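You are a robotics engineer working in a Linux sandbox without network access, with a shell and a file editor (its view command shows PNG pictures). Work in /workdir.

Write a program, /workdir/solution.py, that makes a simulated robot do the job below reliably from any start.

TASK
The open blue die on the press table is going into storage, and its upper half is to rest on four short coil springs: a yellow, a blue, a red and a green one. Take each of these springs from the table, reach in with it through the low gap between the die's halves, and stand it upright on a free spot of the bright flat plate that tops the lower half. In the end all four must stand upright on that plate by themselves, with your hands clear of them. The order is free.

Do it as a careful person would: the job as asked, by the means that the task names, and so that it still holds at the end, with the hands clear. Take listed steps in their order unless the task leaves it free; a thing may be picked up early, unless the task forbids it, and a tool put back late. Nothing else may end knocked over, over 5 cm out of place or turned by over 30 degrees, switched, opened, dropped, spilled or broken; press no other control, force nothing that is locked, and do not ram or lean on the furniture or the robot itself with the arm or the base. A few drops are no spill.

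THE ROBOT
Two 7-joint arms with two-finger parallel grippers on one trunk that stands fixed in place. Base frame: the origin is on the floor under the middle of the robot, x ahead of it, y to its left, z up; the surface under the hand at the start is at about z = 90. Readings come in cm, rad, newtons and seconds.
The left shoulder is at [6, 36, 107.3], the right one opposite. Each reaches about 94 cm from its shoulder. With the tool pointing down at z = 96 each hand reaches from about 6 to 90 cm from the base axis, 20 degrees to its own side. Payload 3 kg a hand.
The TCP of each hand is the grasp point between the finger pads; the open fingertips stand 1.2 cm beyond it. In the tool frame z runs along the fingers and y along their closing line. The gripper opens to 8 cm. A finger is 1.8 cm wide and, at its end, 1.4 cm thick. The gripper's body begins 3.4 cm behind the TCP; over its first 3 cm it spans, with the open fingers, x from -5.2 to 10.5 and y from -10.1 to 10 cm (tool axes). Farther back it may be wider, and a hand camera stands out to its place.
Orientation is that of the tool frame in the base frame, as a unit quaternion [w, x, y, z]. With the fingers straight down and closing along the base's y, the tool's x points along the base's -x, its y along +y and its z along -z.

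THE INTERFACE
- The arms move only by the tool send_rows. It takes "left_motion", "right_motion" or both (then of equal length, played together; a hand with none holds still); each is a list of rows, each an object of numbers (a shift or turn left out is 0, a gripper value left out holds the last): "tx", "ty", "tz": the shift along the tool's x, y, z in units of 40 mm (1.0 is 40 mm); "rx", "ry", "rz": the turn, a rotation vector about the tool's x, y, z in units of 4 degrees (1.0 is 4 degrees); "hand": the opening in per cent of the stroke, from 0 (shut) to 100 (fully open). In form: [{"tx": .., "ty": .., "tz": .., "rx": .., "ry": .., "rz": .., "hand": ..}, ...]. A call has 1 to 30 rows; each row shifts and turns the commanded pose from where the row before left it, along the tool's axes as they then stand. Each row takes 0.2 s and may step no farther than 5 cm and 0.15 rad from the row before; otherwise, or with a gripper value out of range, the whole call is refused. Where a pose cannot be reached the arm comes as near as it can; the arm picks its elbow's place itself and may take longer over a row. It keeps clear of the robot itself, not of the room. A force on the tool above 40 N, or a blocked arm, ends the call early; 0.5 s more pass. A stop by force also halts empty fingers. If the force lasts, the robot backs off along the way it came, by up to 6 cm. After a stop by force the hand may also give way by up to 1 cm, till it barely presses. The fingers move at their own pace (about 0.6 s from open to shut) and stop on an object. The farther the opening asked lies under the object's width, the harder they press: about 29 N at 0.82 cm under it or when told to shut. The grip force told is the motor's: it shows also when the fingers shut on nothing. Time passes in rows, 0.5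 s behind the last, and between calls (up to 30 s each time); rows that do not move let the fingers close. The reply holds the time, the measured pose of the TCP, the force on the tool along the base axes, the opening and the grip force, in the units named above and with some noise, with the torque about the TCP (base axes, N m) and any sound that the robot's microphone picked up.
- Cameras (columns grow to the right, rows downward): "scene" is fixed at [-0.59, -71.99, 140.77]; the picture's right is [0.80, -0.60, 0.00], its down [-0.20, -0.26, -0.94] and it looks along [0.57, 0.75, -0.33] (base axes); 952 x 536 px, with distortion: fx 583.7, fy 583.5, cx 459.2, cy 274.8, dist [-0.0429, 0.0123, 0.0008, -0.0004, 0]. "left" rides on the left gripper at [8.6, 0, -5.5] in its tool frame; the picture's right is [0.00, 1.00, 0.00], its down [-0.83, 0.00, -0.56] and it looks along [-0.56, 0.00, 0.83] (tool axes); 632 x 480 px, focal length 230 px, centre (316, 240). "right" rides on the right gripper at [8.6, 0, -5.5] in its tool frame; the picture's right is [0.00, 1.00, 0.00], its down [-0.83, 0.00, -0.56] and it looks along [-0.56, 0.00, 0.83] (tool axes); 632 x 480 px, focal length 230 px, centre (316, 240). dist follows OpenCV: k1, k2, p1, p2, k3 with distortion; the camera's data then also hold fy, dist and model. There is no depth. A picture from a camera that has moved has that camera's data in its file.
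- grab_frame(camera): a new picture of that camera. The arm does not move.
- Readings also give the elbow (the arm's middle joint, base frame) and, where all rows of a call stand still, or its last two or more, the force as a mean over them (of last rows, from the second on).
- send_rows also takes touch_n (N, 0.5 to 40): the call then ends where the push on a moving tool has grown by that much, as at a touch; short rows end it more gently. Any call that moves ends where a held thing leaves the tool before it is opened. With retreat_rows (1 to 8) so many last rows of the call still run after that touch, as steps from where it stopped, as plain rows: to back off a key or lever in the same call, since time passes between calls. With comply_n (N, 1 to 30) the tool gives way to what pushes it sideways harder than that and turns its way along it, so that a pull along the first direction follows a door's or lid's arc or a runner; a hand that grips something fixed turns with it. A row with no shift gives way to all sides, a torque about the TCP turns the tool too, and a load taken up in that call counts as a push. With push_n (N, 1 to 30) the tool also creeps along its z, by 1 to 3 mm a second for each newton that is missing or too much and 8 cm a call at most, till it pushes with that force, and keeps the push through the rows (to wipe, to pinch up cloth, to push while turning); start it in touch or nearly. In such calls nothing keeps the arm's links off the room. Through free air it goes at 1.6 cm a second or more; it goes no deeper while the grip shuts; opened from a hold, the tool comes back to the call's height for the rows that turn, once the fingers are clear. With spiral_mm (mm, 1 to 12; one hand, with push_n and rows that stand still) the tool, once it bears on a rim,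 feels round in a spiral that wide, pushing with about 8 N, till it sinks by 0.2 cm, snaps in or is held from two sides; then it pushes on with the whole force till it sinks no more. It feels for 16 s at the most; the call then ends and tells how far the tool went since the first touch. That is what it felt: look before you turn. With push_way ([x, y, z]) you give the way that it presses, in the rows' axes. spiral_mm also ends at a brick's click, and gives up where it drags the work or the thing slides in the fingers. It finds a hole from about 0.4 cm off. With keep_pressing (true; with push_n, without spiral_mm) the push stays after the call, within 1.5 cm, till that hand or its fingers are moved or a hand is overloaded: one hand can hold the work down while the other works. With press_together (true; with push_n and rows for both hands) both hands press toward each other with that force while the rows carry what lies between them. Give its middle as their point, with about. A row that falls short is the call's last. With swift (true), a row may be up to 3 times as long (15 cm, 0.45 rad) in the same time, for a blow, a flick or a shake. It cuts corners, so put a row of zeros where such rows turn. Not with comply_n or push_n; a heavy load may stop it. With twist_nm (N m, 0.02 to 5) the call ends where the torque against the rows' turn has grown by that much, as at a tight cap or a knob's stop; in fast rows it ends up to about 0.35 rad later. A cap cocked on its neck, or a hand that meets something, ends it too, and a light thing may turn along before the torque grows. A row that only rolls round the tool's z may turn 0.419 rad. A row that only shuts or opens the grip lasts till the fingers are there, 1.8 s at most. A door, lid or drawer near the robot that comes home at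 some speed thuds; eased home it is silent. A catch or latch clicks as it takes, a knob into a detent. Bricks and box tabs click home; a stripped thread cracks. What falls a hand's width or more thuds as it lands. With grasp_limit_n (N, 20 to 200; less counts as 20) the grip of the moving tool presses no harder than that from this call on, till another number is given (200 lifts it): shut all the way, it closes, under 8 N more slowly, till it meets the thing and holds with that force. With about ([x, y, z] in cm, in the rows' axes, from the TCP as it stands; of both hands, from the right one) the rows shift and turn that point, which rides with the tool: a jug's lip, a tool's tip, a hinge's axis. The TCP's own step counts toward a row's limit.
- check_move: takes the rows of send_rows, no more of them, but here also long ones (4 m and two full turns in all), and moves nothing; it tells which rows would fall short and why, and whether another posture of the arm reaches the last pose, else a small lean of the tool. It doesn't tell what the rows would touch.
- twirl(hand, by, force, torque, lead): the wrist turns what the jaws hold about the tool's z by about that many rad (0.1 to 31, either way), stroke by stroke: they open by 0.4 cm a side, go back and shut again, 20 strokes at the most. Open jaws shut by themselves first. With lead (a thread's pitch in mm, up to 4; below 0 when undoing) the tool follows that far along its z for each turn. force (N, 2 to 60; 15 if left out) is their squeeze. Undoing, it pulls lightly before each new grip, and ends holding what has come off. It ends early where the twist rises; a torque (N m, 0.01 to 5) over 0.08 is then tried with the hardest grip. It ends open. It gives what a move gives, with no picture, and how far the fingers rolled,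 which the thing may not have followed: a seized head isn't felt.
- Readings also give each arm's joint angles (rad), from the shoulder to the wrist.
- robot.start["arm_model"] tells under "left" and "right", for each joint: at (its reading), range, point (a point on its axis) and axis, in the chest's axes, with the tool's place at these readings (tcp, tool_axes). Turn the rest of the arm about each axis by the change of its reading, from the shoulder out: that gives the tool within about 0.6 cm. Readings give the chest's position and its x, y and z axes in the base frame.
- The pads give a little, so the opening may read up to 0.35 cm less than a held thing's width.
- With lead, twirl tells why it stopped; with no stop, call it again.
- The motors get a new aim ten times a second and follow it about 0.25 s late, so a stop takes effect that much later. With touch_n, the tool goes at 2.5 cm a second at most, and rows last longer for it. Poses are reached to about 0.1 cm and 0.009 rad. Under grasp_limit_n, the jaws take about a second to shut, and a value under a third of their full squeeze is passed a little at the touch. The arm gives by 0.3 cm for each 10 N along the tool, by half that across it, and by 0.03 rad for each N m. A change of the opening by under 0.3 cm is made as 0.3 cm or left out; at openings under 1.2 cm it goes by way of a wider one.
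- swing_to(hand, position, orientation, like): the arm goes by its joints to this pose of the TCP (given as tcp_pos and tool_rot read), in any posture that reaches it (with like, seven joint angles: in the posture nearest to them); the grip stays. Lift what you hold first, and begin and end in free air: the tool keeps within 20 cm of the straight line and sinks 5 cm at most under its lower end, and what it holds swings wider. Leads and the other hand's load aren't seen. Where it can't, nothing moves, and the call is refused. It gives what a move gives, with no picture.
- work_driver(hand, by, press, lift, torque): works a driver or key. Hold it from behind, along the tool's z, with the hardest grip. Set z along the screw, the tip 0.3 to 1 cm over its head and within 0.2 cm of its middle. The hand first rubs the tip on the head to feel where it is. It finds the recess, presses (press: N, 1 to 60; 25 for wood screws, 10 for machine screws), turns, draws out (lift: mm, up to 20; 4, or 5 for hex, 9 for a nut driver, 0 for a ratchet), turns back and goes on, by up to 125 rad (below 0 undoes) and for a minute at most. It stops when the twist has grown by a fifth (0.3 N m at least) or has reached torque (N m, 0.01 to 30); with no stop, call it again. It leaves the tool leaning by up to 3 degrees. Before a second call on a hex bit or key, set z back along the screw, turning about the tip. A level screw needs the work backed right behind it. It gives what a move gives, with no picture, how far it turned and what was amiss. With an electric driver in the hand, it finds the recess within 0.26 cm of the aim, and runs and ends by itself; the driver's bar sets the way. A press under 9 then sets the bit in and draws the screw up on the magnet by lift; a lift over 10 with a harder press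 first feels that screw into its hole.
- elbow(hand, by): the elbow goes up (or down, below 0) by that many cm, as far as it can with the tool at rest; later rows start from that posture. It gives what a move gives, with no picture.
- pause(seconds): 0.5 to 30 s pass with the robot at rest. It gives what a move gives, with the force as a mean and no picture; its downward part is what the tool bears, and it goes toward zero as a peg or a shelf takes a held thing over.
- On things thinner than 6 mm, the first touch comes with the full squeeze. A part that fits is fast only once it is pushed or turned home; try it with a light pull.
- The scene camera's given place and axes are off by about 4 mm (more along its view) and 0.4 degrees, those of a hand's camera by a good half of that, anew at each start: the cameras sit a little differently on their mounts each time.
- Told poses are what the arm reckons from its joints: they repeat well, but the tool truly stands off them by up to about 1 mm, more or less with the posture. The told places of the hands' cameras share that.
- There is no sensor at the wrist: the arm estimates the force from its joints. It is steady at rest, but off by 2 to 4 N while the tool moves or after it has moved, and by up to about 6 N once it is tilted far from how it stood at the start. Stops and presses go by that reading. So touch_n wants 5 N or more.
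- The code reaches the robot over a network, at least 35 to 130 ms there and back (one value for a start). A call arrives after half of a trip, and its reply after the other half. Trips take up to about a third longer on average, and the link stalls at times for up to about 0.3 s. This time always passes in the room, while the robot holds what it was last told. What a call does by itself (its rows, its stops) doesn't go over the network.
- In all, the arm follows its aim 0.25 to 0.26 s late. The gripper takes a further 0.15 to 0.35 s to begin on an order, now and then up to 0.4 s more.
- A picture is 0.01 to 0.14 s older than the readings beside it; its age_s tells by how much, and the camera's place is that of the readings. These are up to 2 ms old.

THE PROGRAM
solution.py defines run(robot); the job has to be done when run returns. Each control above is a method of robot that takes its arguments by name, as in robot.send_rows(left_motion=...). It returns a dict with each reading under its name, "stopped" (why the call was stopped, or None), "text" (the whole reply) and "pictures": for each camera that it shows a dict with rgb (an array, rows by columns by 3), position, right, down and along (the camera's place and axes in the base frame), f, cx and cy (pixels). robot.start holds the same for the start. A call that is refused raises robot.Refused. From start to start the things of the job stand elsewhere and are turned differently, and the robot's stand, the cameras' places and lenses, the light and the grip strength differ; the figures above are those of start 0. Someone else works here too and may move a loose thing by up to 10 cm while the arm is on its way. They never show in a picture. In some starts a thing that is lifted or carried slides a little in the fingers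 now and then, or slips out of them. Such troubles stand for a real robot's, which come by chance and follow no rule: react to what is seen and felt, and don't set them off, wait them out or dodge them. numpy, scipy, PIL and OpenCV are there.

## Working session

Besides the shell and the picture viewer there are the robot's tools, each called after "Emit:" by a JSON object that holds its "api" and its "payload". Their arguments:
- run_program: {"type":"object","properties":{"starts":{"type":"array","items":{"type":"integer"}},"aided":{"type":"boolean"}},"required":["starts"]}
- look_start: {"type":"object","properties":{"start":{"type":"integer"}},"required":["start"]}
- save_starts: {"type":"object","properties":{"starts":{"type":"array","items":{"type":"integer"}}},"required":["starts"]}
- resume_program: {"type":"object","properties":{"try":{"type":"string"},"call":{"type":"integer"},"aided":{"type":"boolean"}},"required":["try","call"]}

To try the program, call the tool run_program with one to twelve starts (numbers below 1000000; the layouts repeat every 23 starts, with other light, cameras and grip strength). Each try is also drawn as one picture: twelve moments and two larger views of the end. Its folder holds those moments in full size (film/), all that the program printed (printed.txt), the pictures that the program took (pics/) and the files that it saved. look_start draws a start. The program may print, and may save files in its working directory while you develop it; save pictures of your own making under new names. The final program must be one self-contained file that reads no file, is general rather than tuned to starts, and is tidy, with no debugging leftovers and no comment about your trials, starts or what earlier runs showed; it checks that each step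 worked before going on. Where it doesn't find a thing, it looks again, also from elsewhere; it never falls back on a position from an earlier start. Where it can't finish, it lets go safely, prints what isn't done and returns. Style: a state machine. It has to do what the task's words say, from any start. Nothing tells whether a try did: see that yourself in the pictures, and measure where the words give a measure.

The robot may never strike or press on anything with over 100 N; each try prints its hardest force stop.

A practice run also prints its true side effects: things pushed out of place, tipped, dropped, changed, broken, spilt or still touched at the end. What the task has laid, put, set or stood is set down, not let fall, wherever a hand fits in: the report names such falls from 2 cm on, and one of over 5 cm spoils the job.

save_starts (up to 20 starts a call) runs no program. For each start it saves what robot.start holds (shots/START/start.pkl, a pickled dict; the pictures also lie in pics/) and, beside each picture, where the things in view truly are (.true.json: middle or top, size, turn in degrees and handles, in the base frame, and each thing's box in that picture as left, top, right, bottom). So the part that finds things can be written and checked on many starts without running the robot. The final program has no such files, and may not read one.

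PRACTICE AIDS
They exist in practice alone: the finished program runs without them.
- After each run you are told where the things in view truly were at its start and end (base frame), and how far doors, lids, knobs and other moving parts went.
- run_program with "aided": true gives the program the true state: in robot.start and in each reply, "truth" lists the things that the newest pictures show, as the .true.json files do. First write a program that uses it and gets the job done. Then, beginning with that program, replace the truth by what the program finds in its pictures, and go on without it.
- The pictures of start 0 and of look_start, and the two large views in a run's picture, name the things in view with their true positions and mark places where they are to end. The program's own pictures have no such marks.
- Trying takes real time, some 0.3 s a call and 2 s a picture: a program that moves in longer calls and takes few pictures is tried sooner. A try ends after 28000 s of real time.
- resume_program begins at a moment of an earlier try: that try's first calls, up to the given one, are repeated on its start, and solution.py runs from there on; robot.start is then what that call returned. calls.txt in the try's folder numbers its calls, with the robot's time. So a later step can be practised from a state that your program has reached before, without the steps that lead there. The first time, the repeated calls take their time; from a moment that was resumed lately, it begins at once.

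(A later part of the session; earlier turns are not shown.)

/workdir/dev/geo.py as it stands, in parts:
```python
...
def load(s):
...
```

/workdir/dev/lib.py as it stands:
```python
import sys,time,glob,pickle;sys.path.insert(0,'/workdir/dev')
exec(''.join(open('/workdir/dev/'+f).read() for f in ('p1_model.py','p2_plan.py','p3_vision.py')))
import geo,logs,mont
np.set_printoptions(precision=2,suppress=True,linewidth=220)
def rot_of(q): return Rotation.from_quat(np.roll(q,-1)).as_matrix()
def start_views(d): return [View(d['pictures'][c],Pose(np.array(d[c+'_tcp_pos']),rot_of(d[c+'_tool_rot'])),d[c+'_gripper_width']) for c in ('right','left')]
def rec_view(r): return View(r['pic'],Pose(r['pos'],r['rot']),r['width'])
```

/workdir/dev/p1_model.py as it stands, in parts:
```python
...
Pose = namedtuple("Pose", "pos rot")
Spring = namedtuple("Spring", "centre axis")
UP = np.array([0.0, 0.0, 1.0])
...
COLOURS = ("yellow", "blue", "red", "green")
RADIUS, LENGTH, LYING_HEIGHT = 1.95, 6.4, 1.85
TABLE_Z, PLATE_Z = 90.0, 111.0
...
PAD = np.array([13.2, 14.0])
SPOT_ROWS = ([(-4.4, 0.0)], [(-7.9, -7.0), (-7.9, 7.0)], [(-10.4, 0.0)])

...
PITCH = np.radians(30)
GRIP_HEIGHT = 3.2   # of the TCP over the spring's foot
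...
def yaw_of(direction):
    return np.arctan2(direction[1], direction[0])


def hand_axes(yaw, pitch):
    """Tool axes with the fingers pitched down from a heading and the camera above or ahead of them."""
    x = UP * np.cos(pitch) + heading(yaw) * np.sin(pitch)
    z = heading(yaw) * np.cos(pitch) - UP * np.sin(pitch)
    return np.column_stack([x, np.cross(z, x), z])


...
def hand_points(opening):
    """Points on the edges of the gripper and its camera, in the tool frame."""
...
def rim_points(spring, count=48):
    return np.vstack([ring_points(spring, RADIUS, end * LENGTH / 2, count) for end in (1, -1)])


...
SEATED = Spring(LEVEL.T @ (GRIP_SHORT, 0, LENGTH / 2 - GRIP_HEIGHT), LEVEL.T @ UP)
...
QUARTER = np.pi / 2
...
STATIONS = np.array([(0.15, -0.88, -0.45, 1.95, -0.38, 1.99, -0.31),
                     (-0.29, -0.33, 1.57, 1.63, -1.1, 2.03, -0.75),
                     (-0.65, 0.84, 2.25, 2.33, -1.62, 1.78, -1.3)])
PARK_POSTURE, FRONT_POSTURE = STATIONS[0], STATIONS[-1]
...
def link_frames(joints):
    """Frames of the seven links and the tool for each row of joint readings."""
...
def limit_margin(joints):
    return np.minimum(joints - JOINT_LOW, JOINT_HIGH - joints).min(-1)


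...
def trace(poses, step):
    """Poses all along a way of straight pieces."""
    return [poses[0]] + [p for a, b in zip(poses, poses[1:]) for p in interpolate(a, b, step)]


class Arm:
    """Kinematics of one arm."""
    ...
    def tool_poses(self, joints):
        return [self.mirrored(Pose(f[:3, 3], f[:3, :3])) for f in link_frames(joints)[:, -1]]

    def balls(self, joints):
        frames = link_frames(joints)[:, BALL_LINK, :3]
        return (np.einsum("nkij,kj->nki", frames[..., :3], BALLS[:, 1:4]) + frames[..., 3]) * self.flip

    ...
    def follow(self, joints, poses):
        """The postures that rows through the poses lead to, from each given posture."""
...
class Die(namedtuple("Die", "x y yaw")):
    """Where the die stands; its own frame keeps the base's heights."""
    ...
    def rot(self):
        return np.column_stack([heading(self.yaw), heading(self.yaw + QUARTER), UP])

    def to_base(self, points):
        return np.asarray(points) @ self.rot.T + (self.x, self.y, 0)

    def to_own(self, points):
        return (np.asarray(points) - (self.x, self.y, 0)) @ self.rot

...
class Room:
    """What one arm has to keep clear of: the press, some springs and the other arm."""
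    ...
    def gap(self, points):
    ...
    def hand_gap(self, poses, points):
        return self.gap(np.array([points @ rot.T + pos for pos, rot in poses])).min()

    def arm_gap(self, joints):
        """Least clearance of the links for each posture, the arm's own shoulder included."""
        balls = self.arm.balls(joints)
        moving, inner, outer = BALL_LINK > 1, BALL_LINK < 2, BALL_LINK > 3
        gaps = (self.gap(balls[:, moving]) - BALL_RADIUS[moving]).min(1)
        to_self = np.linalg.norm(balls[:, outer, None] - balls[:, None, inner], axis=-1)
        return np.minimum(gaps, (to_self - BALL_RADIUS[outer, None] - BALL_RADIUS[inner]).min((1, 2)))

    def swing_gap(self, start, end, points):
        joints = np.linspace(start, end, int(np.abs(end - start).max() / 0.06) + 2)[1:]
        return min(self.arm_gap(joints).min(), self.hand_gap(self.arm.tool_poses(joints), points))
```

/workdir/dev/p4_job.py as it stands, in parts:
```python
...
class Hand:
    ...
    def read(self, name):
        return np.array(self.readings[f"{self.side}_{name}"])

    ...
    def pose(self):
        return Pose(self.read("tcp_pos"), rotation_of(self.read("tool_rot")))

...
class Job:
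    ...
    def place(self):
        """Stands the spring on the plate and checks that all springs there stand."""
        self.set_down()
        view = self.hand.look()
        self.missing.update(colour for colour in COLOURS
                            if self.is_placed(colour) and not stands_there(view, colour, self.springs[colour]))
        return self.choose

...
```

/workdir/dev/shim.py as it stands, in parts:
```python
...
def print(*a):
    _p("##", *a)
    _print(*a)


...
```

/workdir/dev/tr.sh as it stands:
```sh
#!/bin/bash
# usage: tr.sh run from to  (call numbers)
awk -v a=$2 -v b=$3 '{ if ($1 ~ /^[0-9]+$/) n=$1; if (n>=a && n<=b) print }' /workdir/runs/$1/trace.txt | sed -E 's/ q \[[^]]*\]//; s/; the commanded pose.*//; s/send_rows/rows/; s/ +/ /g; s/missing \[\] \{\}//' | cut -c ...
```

View /tmp/z1.png

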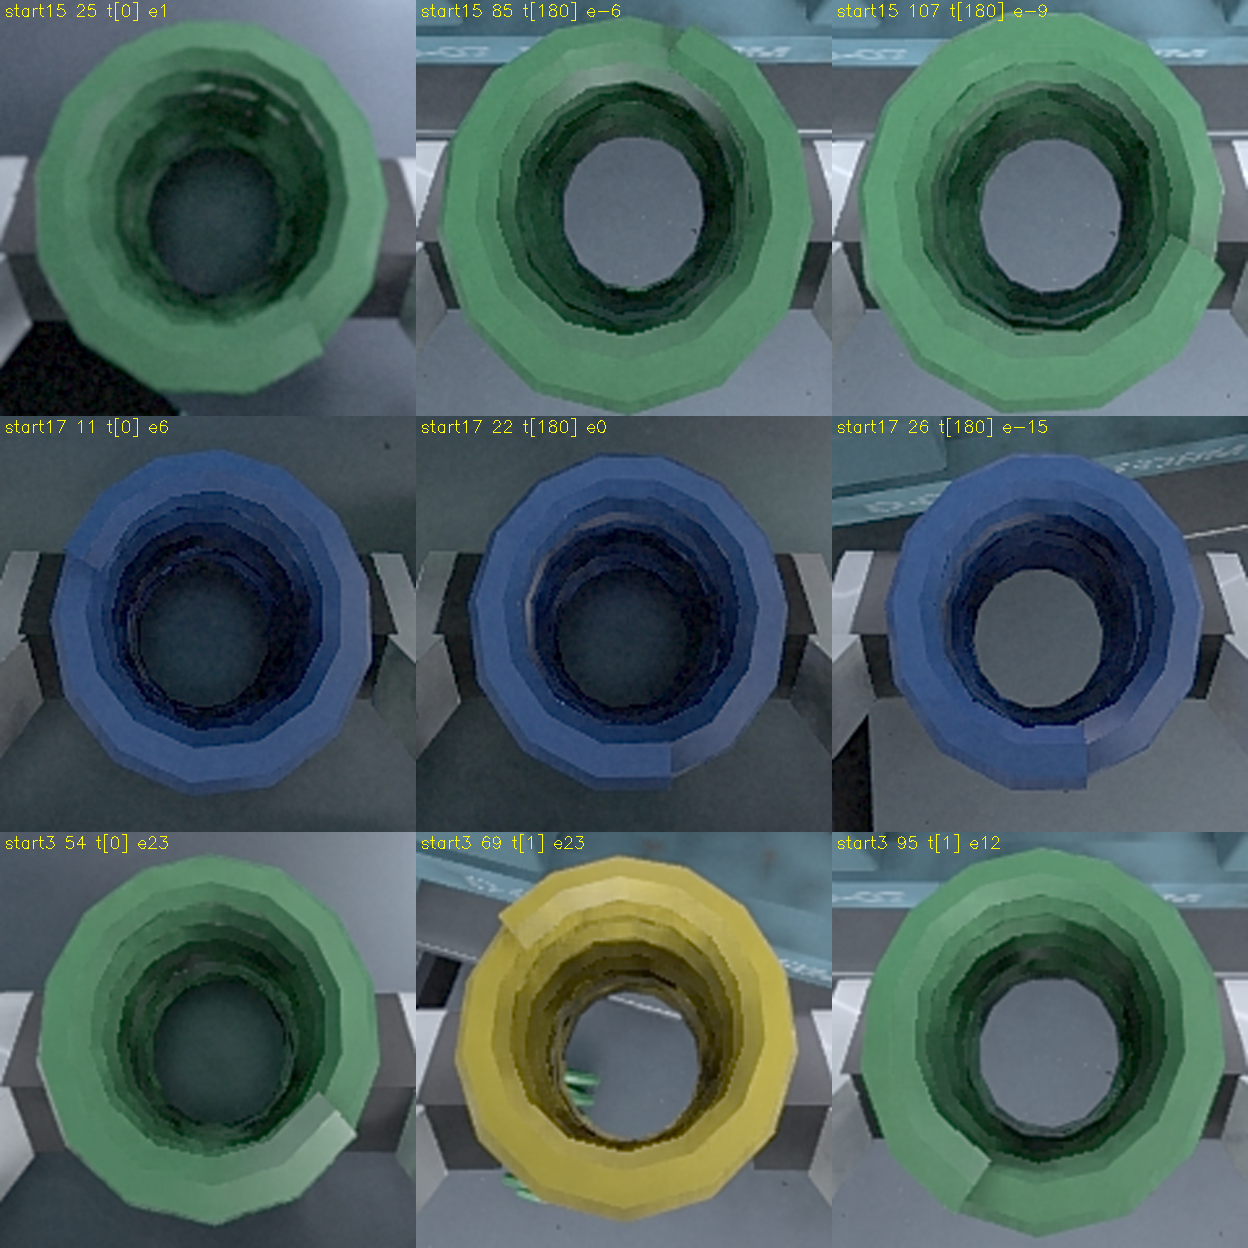

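```bash
cd /workdir; cat > /tmp/m1.py <<'E'
import pickle,glob,numpy as np,sys
np.set_printoptions(precision=1,suppress=True,linewidth=200)
for d in sorted(glob.glob('/workdir/runs/00[6-9]_*')):
    try: D=pickle.load(open(d+'/log.pkl','rb'))
    except Exception as e: continue
    T0=[np.array(t['centre']) for t in D['truth'] if t['name']=='short die spring']
    out=[]
    seen=[]
    for r in D['log']:
        for t in r['truth'] or []:
            if t['name']!='short die spring': continue
            c=np.array(t['centre'])
            if abs(c[2]-93.2)<0.1 and min(np.linalg.norm(c-p) for p in T0+seen)>2.5:
                seen.append(c);out.append('n%d %s %s'%(r['n'],r['state'],c))
    print(d.split('/')[-1],out)
E
python3 /tmp/m1.py; dev/tr.sh 009_start21 5 16; grep -B6 -A3 "no room" runs/009_start4/trace.txt runs/009_start22/trace.txt | sed -E 's/ q \[[^]]*\]//; s/ +/ /g' | cut -c15-220
```

```text
006_start0 ['n9 approach [46.1 -3.2 93.2]']
006_start10 []
006_start11 []
006_start12 []
006_start2 ['n9 approach [ 31.  -10.4  93.2]']
006_start3 ['n30 approach [40.3 -9.4 93.2]']
006_start4 []
006_start5 ['n9 approach [54.2  3.4 93.2]']
006_start6 ['n9 approach [ 44.7 -12.3  93.2]']
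006_start7 []
006_start8 ['n23 approach [46.7 19.6 93.2]']
006_start9 []
007_start1 []
007_start12 []
007_start14 []
007_start16 ['n11 approach [36.7  4.3 93.2]']
007_start17 []
007_start3 ['n133 grip [26.1 19.2 93.3]']
007_start5 []
007_start8 []
008_start0 []
008_start1 []
008_start3 []
008_start8 ['n16 search [48.1  0.1 93.2]']
009_start12 []
009_start13 []
009_start15 []
009_start17 ['n16 search [35.7 -1.9 93.2]']
009_start18 []
009_start19 []
009_start2 ['n116 search [38.1  3.2 93.2]']
009_start20 []
009_start21 ['n22 approach [ 48.4 -22.2  93.2]']
009_start22 []
009_start4 []
009_start5 []
 5 swing_to r t=15.5 [ 25. -57.8 135.21] yaw -124 pitch 89.6 w 6.01 F [ 0. 0.7 -0.1] 
== approach red 
 6 swing_to l t=19.3 [ 28.61 -4.42 139.74] yaw 45 pitch 5.8 w 6.01 F [ 3.3 0. -2.5] 
 7 swing_to l t=21.6 [ 46.41 8.35 107.7 ] yaw 10 pitch 30.0 w 6.01 F [ 1.9 -1.5 -0.5] 
 8 rows l t=23.0 [ 46.52 8.44 100.71] yaw 10 pitch 29.9 w 6.01 F [ 1.8 -1.7 0.5] 
 9 look left | [46. 38.2 93.2] t0 | [46.5 -5.6 93.2] t0 | [46.4 17.7 93.2] t0 | [46.9 8.4 93.2] t0
 10 rows l t=26.9 [46.51 8.13 93.2 ] yaw 10 pitch 30.0 w 6.01 F [ 2. -2.7 -2.2] 
== take red missing [] {'red': '[46.85 8.2 93.2 ]'}
 11 rows l t=28.6 [46.47 8.09 93.2 ] yaw 10 pitch 30.0 w 3.81 F [ 1.4 -2.7 -2. ] 
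 12 look left | [46. 38.2 93.2] t0 | [46.5 -5.6 93.2] t0 | [46.4 17.7 93.2] t0 | [46.9 8.2 93.2] t0 IN[0.44 0.03 0. ]
 evidence 11.5 seat [ 0.46 -0.16 -0.2 ]
 13 rows l t=30.9 [ 46.52 8.12 107.69] yaw 10 pitch 30.3 w 3.81 F [ 1.3 -1.7 -4.7] 
== carry red 
 14 swing_to l t=34.5 [ 28.51 -4.39 139.74] yaw 45 pitch 5.7 w 3.81 F [ 1.9 -3.3 -5. ] 
## Trouble: it found no way there; nothing moved.
== recover red 
== put_down red 
 15 swing_to l t=38.9 [ 47.83 -22.17 108.56] yaw 0 pitch 30.2 w 3.81 F [ 2.7 -2.3 -3. ] 
 16 rows l t=45.3 [ 47.76 -22.23 94.06] yaw -0 pitch 29.7 w 3.81 F [ 3.4 -2.4 -3.6] 
4/trace.txt- 20 look right | [ 73.4 2.9 114.2] t0 | [ 39. -25.1 93.2] t0 | [39.5 -4.9 93.2] t0 | [ 38.3 -11.1 93.2] t0
4/trace.txt-== choose yellow missing [] {'yellow': '[ 73.4 2.92 114.16]', 'blue': '[39.41 -4.41 93.2 ]', 'red': '[ 37.91 -11.44 93.2 ]', 'green': '[ 38.6 -25.24 93.2 ]'}
4/trace.txt-== approach blue missing [] {}
4/trace.txt- 21 swing_to r t=58.1 [ 39.15 -4.17 107.69] yaw -40 pitch 30.0 w 6.01 F [-0.6 -0.2 -1.5] 
4/trace.txt- 22 send_rows r t=59.5 [ 39.04 -4.21 100.77] yaw -40 pitch 30.0 w 6.01 F [ 0. -0.2 -0.9] 
4/trace.txt- 23 look right | [ 73.4 2.9 114.2] t0 | [ 39. -25.1 93.2] t0 | [39.5 -4.9 93.2] t0 | [ 38.3 -11.1 93.2] t0
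4/trace.txt:## Trouble: there is no room round the blue spring.
4/trace.txt-== recover blue missing [] {}
4/trace.txt- 24 send_rows r t=61.2 [ 39.26 -4.23 107.7 ] yaw -40 pitch 30.2 w 6.01 F [ 0.2 -0.2 -3.7] 
4/trace.txt-== choose blue missing [] {'yellow': '[ 73.4 2.92 114.16]', 'blue': '[39.51 -5.01 93.2 ]', 'red': '[ 38.27 -11. 93.2 ]', 'green': '[ 39.12 -24.8 93.2 ]'}

22/trace.txt-== choose None missing [] {'yellow': '[41.46 29.93 93.2 ]', 'blue': '[41.05 19.21 93.2 ]', 'red': '[42.98 12.13 93.2 ]', 'green': '[42.19 -9.44 93.2 ]'}
22/trace.txt-== approach red missing [] {}
22/trace.txt- 5 swing_to r t=18.2 [ 28.58 4.39 139.81] yaw -45 pitch 5.8 w 6.00 F [ 1.9 -1.5 0.7] 
22/trace.txt- 6 swing_to r t=21.1 [ 42.69 11.97 107.64] yaw 30 pitch 29.8 w 6.00 F [-0.1 -2.1 -0.9] 
22/trace.txt- 7 send_rows r t=22.4 [ 42.61 11.96 100.74] yaw 30 pitch 30.1 w 6.00 F [ 0.4 -2.4 -0.2] 
22/trace.txt- 8 look right | [41.5 30.2 93.2] t0 | [42.3 -9.2 93.2] t0 | [41.1 19.6 93.2] t0 | [43. 12.5 93.2] t0
22/trace.txt:## Trouble: there is no room round the red spring.
22/trace.txt-== recover red missing [] {}
22/trace.txt- 9 send_rows r t=24.0 [ 42.67 11.89 107.75] yaw 30 pitch 30.2 w 6.00 F [ 0.7 -2.1 0.4] 
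22/trace.txt-== choose red missing [] {'yellow': '[41.4 30.88 93.2 ]', 'blue': '[41.05 19.21 93.2 ]', 'red': '[42.9 12.75 93.2 ]', 'green': '[42.19 -9.44 93.2 ]'}
```

```bash
cd /workdir; for r in 006_start0 006_start5 007_start16; do echo $r; dev/tr.sh $r 4 13 170; done; echo; dev/tr.sh 008_start0 4 12 170
```

```text
006_start0
 4 rows l t=10.1 [ 25. 57.83 135.1 ] yaw 45 pitch 89.5 w 6.01 F [-0.6 -0.8 -0.5] 
== choose None
== approach red
 5 swing_to l t=15.1 [ 28.57 -4.4 139.79] yaw 45 pitch 5.8 w 6.01 F [-0.8 2.6 0.6] 
 6 swing_to l t=17.5 [ 37.88 -10.95 107.69] yaw -0 pitch 30.0 w 6.01 F [ 2.5 0.5 -1.3] 
 7 look left | [43.9 21.8 93.2] t0 | [ 44.3 -29.2 93.2] t0 | [42.7 7.5 93.2] t0 | [ 44.3 -11. 93.2] t0
 8 rows l t=19.8 [ 37.88 -11.04 96.67] yaw -0 pitch 30.0 w 6.01 F [ 2. -0.3 -0.3] 
 9 look left | [43.9 21.8 93.2] t0 | [ 44.3 -29.2 93.2] t0 | [42.7 7.5 93.2] t0 | [46.1 -3.2 93.2] t0
## The red spring is not where it was.
 10 rows l t=21.7 [ 37.91 -11.09 107.76] yaw 0 pitch 29.9 w 6.01 F [ 1.8 1.9 -0.9] 
== choose red
== approach red
 11 swing_to l t=23.6 [ 40.08 -5.35 107.67] yaw 20 pitch 30.0 w 6.01 F [1.1 0.9 1.2] 
 12 look left | [43.9 21.8 93.2] t0 | [ 44.3 -29.2 93.2] t0 | [42.7 7.5 93.2] t0 | [46.1 -3.2 93.2] t0
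 13 rows l t=25.9 [40. -5.37 96.73] yaw 20 pitch 30.0 w 6.01 F [0.6 2.7 0.5] 
006_start5
 4 rows l t=10.1 [ 25.06 57.91 135.05] yaw 90 pitch 89.7 w 5.99 F [-1.2 -0.8 1. ] 
== choose None
== approach blue
 5 swing_to r t=15.2 [ 28.59 4.35 139.78] yaw -45 pitch 5.6 w 5.99 F [ 5.3 3.4 -4.2] 
 6 swing_to r t=17.9 [ 39.61 5.69 107.66] yaw 0 pitch 29.7 w 5.99 F [ 2.6 3.4 -2.4] 
 7 look right | [47. 28.2 93.2] t0 | [ 45.3 -27.9 93.2] t0 | [46. 5.7 93.2] t0 | [ 46.5 -10.7 93.2] t0
 8 rows r t=20.3 [39.48 5.65 96.7 ] yaw -0 pitch 30.0 w 5.99 F [ 5.1 2.2 -0.8] 
 9 look right | [47. 28.2 93.2] t0 | [ 45.3 -27.9 93.2] t0 | [54.2 3.4 93.2] t0 | [ 46.5 -10.7 93.2] t0
## The blue spring is not where it was.
 10 rows r t=22.3 [ 39.68 5.67 107.77] yaw 0 pitch 30.5 w 5.99 F [ 5. 3.2 -2.5] 
== choose blue
== approach red
 11 swing_to r t=24.3 [ 40.96 -7.5 107.65] yaw -30 pitch 30.1 w 5.99 F [ 3.3 3.9 -3.2] 
 12 look right | [47. 28.2 93.2] t0 | [ 45.3 -27.9 93.2] t0 | [54.2 3.4 93.2] t0 | [ 46.5 -10.7 93.2] t0
 13 rows r t=26.7 [40.88 -7.52 96.75] yaw -30 pitch 29.8 w 5.99 F [ 3.5 2.9 -1.2] 
007_start16
 4 rows l t=9.2 [ 24.92 57.92 135.17] yaw -90 pitch 89.9 w 6.01 F [ 0.1 -2.5 0.1] 
 5 swing_to r t=13.1 [ 28.56 4.4 139.78] yaw -45 pitch 6.0 w 6.01 F [-0.7 -3.8 -2.5] 
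 6 swing_to r t=15.8 [ 35.07 3.9 121.91] yaw -0 pitch 29.9 w 6.01 F [-0.7 -1. -2.2] 
 7 look right | [42.6 9.5 93.2] t0 | [ 42.9 -34.1 93.2] t0 | [45.1 -4.8 93.2] t0 | [ 43.6 -15. 93.2] t0
== approach yellow
 8 swing_to r t=17.3 [ 36.77 9.58 108.94] yaw -0 pitch 29.7 w 6.01 F [-1.4 -3.3 -1.5] 
 9 look right | [42.6 9.5 93.2] t0 | [ 42.9 -34.1 93.2] t0 | [45.1 -4.8 93.2] t0 | [ 43.6 -15. 93.2] t0
 10 rows r t=19.5 [36.87 9.46 97.86] yaw 0 pitch 30.3 w 6.01 F [-1.9 -2.1 0.8] 
 11 look right | [36.7 4.3 93.2] t0 | [ 42.9 -34.1 93.2] t0 | [45.1 -4.8 93.2] t0 | [ 43.6 -15. 93.2] t0
## The yellow spring is not where it was.
 12 rows r t=21.4 [ 36.83 9.42 108.94] yaw 0 pitch 30.4 w 6.01 F [-0.9 -2.9 -3.1] 
 13 swing_to r t=22.8 [ 35.15 3.87 121.92] yaw -0 pitch 30.4 w 6.01 F [-1.4 -1.5 -2.2] 

 4 rows l t=10.9 [ 25.03 57.84 135.13] yaw 45 pitch 89.5 w 6.01 F [-0.7 -1.1 -0.4] 
== choose None missing [] {'yellow': '[43.7 21.59 93.2 ]', 'blue': '[42.47 7.36 93.2 ]', 'red': '[ 44.09 -11.06 93.2 ]', 'green': '[ 44.21 -29.61 93.2 ]'}
== approach blue 
 5 swing_to r t=19.0 [ 28.59 4.43 139.81] yaw -45 pitch 5.8 w 6.01 F [-0.6 2. -0.3] 
 6 swing_to r t=21.6 [ 42.09 7.39 107.72] yaw 0 pitch 29.7 w 6.01 F [0.3 2.6 1.2] 
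 7 rows r t=23.0 [ 42.06 7.3 100.6 ] yaw 0 pitch 30.0 w 6.01 F [0.5 3.8 0.9] 
 8 look right | [43.9 21.8 93.2] t0 | [ 44.3 -29.2 93.2] t0 | [42.7 7.5 93.2] t0 | [ 44.3 -11. 93.2] t0
 9 rows r t=27.0 [42.39 7.6 93.28] yaw -0 pitch 30.4 w 6.01 F [0.2 3.6 1.7] 
== take blue missing [] {'blue': '[42.73 7.59 93.2 ]'}
 10 rows r t=28.8 [42.4 7.59 93.26] yaw 0 pitch 30.4 w 3.65 F [0.2 3.4 1.8] 
 11 look right | [43.9 21.8 93.2] t0 | [ 44.3 -29.2 93.2] t0 | [42.7 7.6 93.2] t0 IN[ 0.3 0.01 -0.06] | [ 44.3 -11. 93.2] t0
 evidence 9.7 seat [ 0.35 0.04 -0.51]
 12 rows r t=31.1 [ 42.37 7.57 107.75] yaw -0 pitch 29.9 w 3.65 F [ 0.7 3. -1.4] 
== carry blue 
```

```bash
cd /workdir/dev; cp p2_plan.py p2_v2.py; cp p4_job.py p4_v2.py; cat > p2_plan.py <<'E'


# ---------------------------------------------------------------- planning

# The hand's pitch, the spring's place in the tool frame, and its width between the fingers.
Grip = namedtuple("Grip", "pitch seat width")
Plan = namedtuple("Plan", "quality way posture grip")
NO_PLAN = Plan(-np.inf, None, None, None)
STANDING_GRIP = Grip(PITCH, SEATED, 3.75)
LYING_GRIP = STANDING_GRIP._replace(pitch=PITCH + QUARTER)
ROOMY = 0.85
PLAY = 2.25          # the open fingers are so much wider than what they take
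CARRY_GAP = 0.85     # between a spring and the surface that it is about to be set on
NEAR, FAR = 8.5, 16  # over a goal on the table; at NEAR the hand and its load clear other springs
GATE_X, GATE_Z = -30, 118.5  # of the TCP in front of the gap


def is_upright(spring):
    return abs(spring.axis[2]) > 0.9


def facing(grip):
    """1 if the camera sees the top of the spring in this grip, -1 if its foot, else 0."""
    return int(1.01 * grip.seat.axis @ SEATED.axis)


def opening_for(grip):
    return min(grip.width + PLAY, 8)


def outline(grip, holding):
    """Points of the hand that is set for a grip, with or without its spring."""
    points = hand_points(opening_for(grip))
    return np.vstack([points, rim_points(grip.seat, 12)]) if holding else points


def carried(pose, seat):
    return Spring(pose.pos + pose.rot @ seat.centre, pose.rot @ seat.axis)


def seating(centre, rot, grip):
    """The pose that has a grip's seat at a point."""
    return Pose(centre - rot @ grip.seat.centre, rot)


def lifted(pose, height):
    return Pose(pose.pos + height * UP, pose.rot)


def best(plans):
    """The first plan that has room enough, else the one with most."""
    chosen = NO_PLAN
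    for plan in plans:
        if plan.quality > max(chosen.quality, 0):
            chosen = plan
        if chosen.quality > ROOMY:
            break
    return chosen


def capped(plan, quality):
    return plan._replace(quality=min(plan.quality, quality))


def fan(widest, step):
    """Angles up to so many degrees either way, the smallest first."""
    return np.radians(sorted(range(-widest, widest + 1, step), key=abs))


def swing_room(room, start, end, points):
    """Clearance of a swing by the joints; none where the robot would take another way."""
    line = link_frames(np.linspace(start, end, 12))[:, -1, :3, 3]
    sag = min(line[0, 2], line[-1, 2]) - line[:, 2].min()
    bow = np.linalg.norm(line - np.linspace(line[0], line[-1], 12), axis=1).max()
    return min(room.swing_gap(start, end, points), 2 * (4.8 - sag), 19 - bow)


def plan_route(room, start, end):
    """Postures to swing the empty hand through: the shortest roomy route, else the roomiest."""
    via, front = STATIONS[1:]
    rated, points = [], hand_points(8)
    for route in ([], [front], [via], [via, front], [front, via]):
        legs = zip([start] + route, route + [end])
        rated.append((min(swing_room(room, a, b, points) for a, b in legs), route + [end]))
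        if rated[-1][0] > 2.5:
            break
    return max(rated, key=lambda entry: entry[0])


def rate_tracks(room, tracks):
    """1 where an arm's links and joints have room to spare all along a track; 0 where they have none."""
    links = room.arm_gap(tracks.reshape(-1, 7)).reshape(len(tracks), -1).min(1)
    return np.minimum(np.minimum(links / 3.5, limit_margin(tracks).min(1) / 0.3), 1)


def way_to(die, goal, holding):
    """Poses that lead from free air to a goal: from above on the table, from the front on the plate.

    A spring is carried low over the table and rises only in front of the gap.
    """
    x, y, z = die.to_own(goal.pos)
    if z < PLATE_Z:
        return [lifted(goal, height) for height in ((NEAR, 0) if holding else (FAR, NEAR, 0))]
    stops = [(GATE_X, GATE_Z), (min(x - 6, -15), PLATE_Z + CARRY_GAP + GRIP_HEIGHT)]
    if holding:
        stops.insert(0, (GATE_X, TABLE_Z + NEAR + GRIP_HEIGHT))
    ahead = die.rot.T @ np.cross(UP, goal.rot[:, 1])
    slope = ahead[1] / max(ahead[0], 0.5)
    return [Pose(die.to_base((at, y + (at - x) * slope, height)), goal.rot) for at, height in stops] + [goal]


def plan_reach(room, centre, yaw, grip):
    """Rates the empty hand's way to a spring's place, and picks the posture to begin it in."""
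    way = way_to(room.die, seating(centre, hand_axes(yaw, grip.pitch), grip), False)
    poses = trace(way[::-1], 3)
    hand = room.hand_gap(poses, outline(grip, False)) / 0.6
    joints = room.arm.postures(way[-1]) if hand > 0 else []
    if len(joints) == 0:
        return NO_PLAN
    tracks = room.arm.follow(joints, poses)
    postures = tracks[:, -1]
    quality = np.minimum(rate_tracks(room, tracks), hand) - 0.08 * np.linalg.norm(postures - FRONT_POSTURE, axis=1)
    return best(Plan(min(quality[i], plan_route(room, FRONT_POSTURE, postures[i])[0] / 2.5), way, postures[i], grip)
                for i in np.argsort(-quality)[:3] if quality[i] > 0)


def plan_carry(room, joints, centre, yaw, grip):
    """Rates the straight pieces by which a held spring gets from a posture to a place."""
    way = way_to(room.die, seating(centre + CARRY_GAP * UP, hand_axes(yaw, grip.pitch), grip), True)
    poses = trace(room.arm.tool_poses(joints[None]) + way, 3)
    hand = room.hand_gap(poses[1:], outline(grip, True)) / 0.6
    if hand < 0:
        return NO_PLAN
    return Plan(min(hand, rate_tracks(room, room.arm.follow(joints[None], poses))[0]), way, joints, grip)


def plan_place(room, joints):
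    """Stands a held spring on the hindmost free spot of the plate."""
    for row in SPOT_ROWS:
        spots = [room.die.to_base((x, y, PLATE_Z + LENGTH / 2)) for x, y in row]
        spots = [spot for spot in spots if all(np.linalg.norm(other.centre - spot) > 5 for other in room.springs)]
        if spots:
            return best(plan_carry(room, joints, spot, room.die.yaw + yaw, STANDING_GRIP)
                        for yaw in fan(25, 5) for spot in spots)
    return NO_PLAN


def plan_pick(room, spring):
    """Takes a spring so that it can be stood on the plate: with the camera at its top."""
    def with_placing(plan):
        if plan.quality <= 0:
            return plan
        lift = trace([plan.way[0], way_to(room.die, plan.way[-1], True)[0]], 3)
        return capped(plan, plan_place(room, room.arm.follow(plan.posture[None], lift)[0, -1]).quality)

    if not is_upright(spring):
        return with_placing(plan_reach(room, spring.centre, yaw_of(spring.axis), LYING_GRIP))
    return best(with_placing(plan_reach(room, spring.centre, yaw, STANDING_GRIP))
                for yaw in fan(70, 10) if spring.axis[2] > 0)


def plan_fetch(room, spring):
    """Takes a spring in any way at all, across or by its ends, to put it down elsewhere."""
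    def plans():
        for quarters, pitch in product((0, 2, 1, 3), np.radians((90, 60, 40))):
            yaw = yaw_of(spring.axis) + quarters * QUARTER
            seat = Spring(np.array([0, 0, 0.6]), hand_axes(yaw, pitch).T @ spring.axis)
            yield plan_reach(room, spring.centre, yaw, Grip(pitch, seat, LENGTH if quarters % 2 else 3.75))

    if not is_upright(spring):
        return best(plans())
    grip = STANDING_GRIP._replace(seat=Spring(SEATED.centre, SEATED.axis * np.sign(spring.axis[2])))
    return best(plan_reach(room, spring.centre, yaw, grip) for yaw in fan(90, 10))


def plan_put_down(room, joints, grip):
    """Puts a held spring on the table where it can be taken anew; one held foot up is laid down."""
    grip = grip._replace(pitch={1: PITCH, -1: LYING_GRIP.pitch, 0: grip.pitch}[facing(grip)])
    height = LENGTH / 2 if facing(grip) > 0 else LYING_HEIGHT
    here = room.die.to_own(room.arm.tool_poses(joints[None])[0].pos)[1]

    def plans():
        for y, yaw in product(sorted(TABLE_SPOTS, key=lambda y: abs(y - here / 2)), fan(180, 30)):
            spring = Spring(room.die.to_base((TABLE_X, y, TABLE_Z + height)), hand_axes(yaw, grip.pitch) @ grip.seat.axis)
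            plan = plan_carry(room, joints, spring.centre, yaw, grip)
            if plan.quality > 0:
                yield plan._replace(quality=1.4 * min(plan.quality, max(plan_pick(room, spring).quality, 0.01)))

    return best(plans())
E
python3 - <<'E'
s=open('/workdir/dev/p1_model.py').read()
s=s.replace("SPOT_ROWS = (","TABLE_X, TABLE_SPOTS = -39, (-30, -13, -6, 0, 7, 24)   # between the table's slots\nSPOT_ROWS = (")
open('/workdir/dev/p1_model.py','w').write(s)
E
cat > /tmp/t4.py <<'E'
exec(open('/workdir/dev/lib.py').read())
R,L=Arm('right'),Arm('left')
def yaw(p): return round(np.degrees(np.arctan2(p.rot[1,2],p.rot[0,2])))
def sim(die,spr):
    todo={c:Spring(np.array(p,float),UP) for c,p in zip(COLOURS,spr)};done={}
    cur=R;worst=1;out=[]
    while todo:
        opts=[]
        for a,b in ((R,L),(L,R)):
            ob=b.balls(PARK_POSTURE[None])[0]
            for c in todo:
                room=Room(a,die,[s for k,s in todo.items() if k!=c]+list(done.values()),ob)
                pk=plan_pick(room,todo[c])
                opts.append((pk.quality*(1-0.004*abs(todo[c].centre[1]-die.y))*(1.15 if a is cur else 1),a,c,pk,room))
        _,a,c,pk,room=max(opts,key=lambda o:o[0])
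        if pk.quality<=0: out.append('FAIL');worst=-1;break
        del todo[c]
        pl=plan_place(room,a.follow(pk.posture[None],trace(pk.way[:2],3))[0,-1])
        cur=a;p=carried(pl.way[-1],SEATED).centre;p[2]=PLATE_Z+3.2;done[c]=Spring(p,UP)
        worst=min(worst,pk.quality,pl.quality)
        out.append('%s%s %.2f(%d) %.2f(%d,%d)'%(a.side[0].upper(),c[0],pk.quality,yaw(pk.way[0]),pl.quality,yaw(pl.way[0]),round(die.to_own(p)[1])))
    return worst,out
for s in range(int(sys.argv[1]),int(sys.argv[2])):
    d,die,spr=geo.load(s);t=time.time()
    w,o=sim(Die(die[0],die[1],0),spr);print(s,'%.2f'%w,'%.0fs'%(time.time()-t),' | '.join(o),flush=True)
E
(python3 /tmp/t4.py 0 12 > /tmp/o1 2>&1 &  python3 /tmp/t4.py 12 23 > /tmp/o2 2>&1; wait); cat /tmp/o1 /tmp/o2
```

```text
0 0.84 20s Rb 0.89(0) 0.89(-10,0) | Rr 0.96(-30) 1.00(-15,-7) | Ry 0.84(-30) 0.84(15,7) | Rg 0.92(-70) 1.00(0,0)
1 0.85 14s Rb 0.89(0) 0.89(-10,0) | Rr 0.88(-20) 0.95(-15,-7) | Ry 0.85(-30) 0.85(15,7) | Rg 0.94(-50) 1.00(0,0)
2 0.84 14s Rb 0.90(0) 0.90(-5,0) | Rr 0.91(-30) 1.00(-15,-7) | Ry 0.84(50) 0.84(15,7) | Rg 0.91(-70) 1.00(0,0)
3 0.85 13s Rb 0.87(0) 0.87(-5,0) | Rr 0.93(-50) 1.00(-15,-7) | Ry 0.85(50) 0.85(15,7) | Lg 0.89(-30) 1.00(0,0)
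4 0.83 12s Ry 0.89(0) 0.89(-5,0) | Rb 0.92(-50) 1.00(-15,-7) | Rr 0.83(-60) 0.83(15,7) | Rg 0.91(-70) 1.00(0,0)
5 0.87 35s Rr 0.87(-20) 0.87(-10,0) | Rb 0.95(0) 1.00(-15,-7) | Rg 0.87(-70) 0.87(15,7) | Ry 0.87(0) 1.00(0,0)
6 0.85 18s Rr 0.86(0) 0.86(-5,0) | Rb 0.93(0) 1.00(-15,-7) | Ry 0.85(-20) 0.85(15,7) | Rg 0.93(-60) 1.00(0,0)
7 0.83 13s Rr 0.91(-20) 0.91(-5,0) | Rb 0.93(0) 1.00(-15,-7) | Ry 0.83(50) 0.83(15,7) | Rg 0.92(-60) 1.00(0,0)
8 0.82 17s Rb 0.88(0) 0.88(-5,0) | Rr 0.94(-40) 1.00(-15,-7) | Rg 0.82(-70) 0.82(15,7) | Ry 0.90(20) 1.00(0,0)
9 0.84 22s Rr 0.88(-20) 0.88(-10,0) | Rb 0.93(0) 1.00(-15,-7) | Rg 0.84(-30) 0.84(15,7) | Ry 0.87(0) 1.00(0,0)
10 0.85 20s Rb 0.89(0) 0.89(-10,0) | Rr 0.96(-20) 1.00(-15,-7) | Ry 0.85(10) 0.85(15,7) | Rg 0.94(-50) 1.00(0,0)
11 0.85 17s Rb 0.87(0) 0.87(-10,0) | Rr 0.94(-10) 1.00(-15,-7) | Ry 0.85(-10) 0.85(15,7) | Rg 0.93(-60) 1.00(0,0)
12 0.81 18s Rb 0.89(-10) 0.89(-10,0) | Rr 0.90(-20) 0.97(-15,-7) | Ry 0.85(-20) 0.85(15,7) | Rg 0.81(-70) 0.96(0,0)
13 0.84 12s Rr 0.89(0) 0.89(-10,0) | Rg 0.96(-20) 1.00(-15,-7) | Rb 0.84(10) 0.84(15,7) | Ry 0.90(0) 1.00(0,0)
14 0.84 29s Rb 0.84(-10) 0.84(-10,0) | Rr 0.96(-20) 1.00(-15,-7) | Rg 0.86(-40) 0.86(15,7) | Ry 0.90(0) 1.00(0,0)
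15 0.82 12s Rr 0.88(0) 0.88(-10,0) | Rg 0.94(-50) 1.00(-15,-7) | Rb 0.82(50) 0.82(15,7) | Ry 0.89(0) 1.00(0,0)
16 0.83 21s Rb 0.87(-10) 0.89(-10,0) | Ry 0.95(0) 1.00(-15,-7) | Rr 0.83(-40) 0.83(15,7) | Lg 0.86(-10) 1.00(0,0)
17 0.83 19s Rb 0.87(0) 0.87(-5,0) | Ry 0.90(0) 1.00(-15,-7) | Rr 0.83(-70) 0.83(15,7) | Lg 0.88(-20) 1.00(0,0)
18 0.82 12s Rb 0.90(0) 0.90(-5,0) | Rr 0.94(-40) 1.00(-15,-7) | Ry 0.82(50) 0.82(15,7) | Rg 0.85(-70) 1.00(0,0)
19 0.86 39s Lb 0.89(20) 0.89(10,0) | Lr 0.88(0) 0.88(10,7) | Ly 0.86(70) 0.86(-15,-7) | Lg 0.89(0) 1.00(0,0)
20 0.83 14s Rb 0.89(-10) 0.89(-5,0) | Rr 0.96(0) 1.00(-15,-7) | Ry 0.83(60) 0.83(15,7) | Rg 0.92(-60) 1.00(0,0)
21 0.85 32s Lr 0.85(10) 0.85(10,0) | Lb 0.86(40) 0.86(-15,-7) | Lg 0.95(0) 1.00(15,7) | Ry 0.85(20) 1.00(0,0)
22 0.84 16s Rr 0.85(30) 0.85(-10,0) | Rg 0.96(-30) 1.00(-15,-7) | Rb 0.84(10) 0.84(15,7) | Ry 0.86(10) 1.00(0,0)
```

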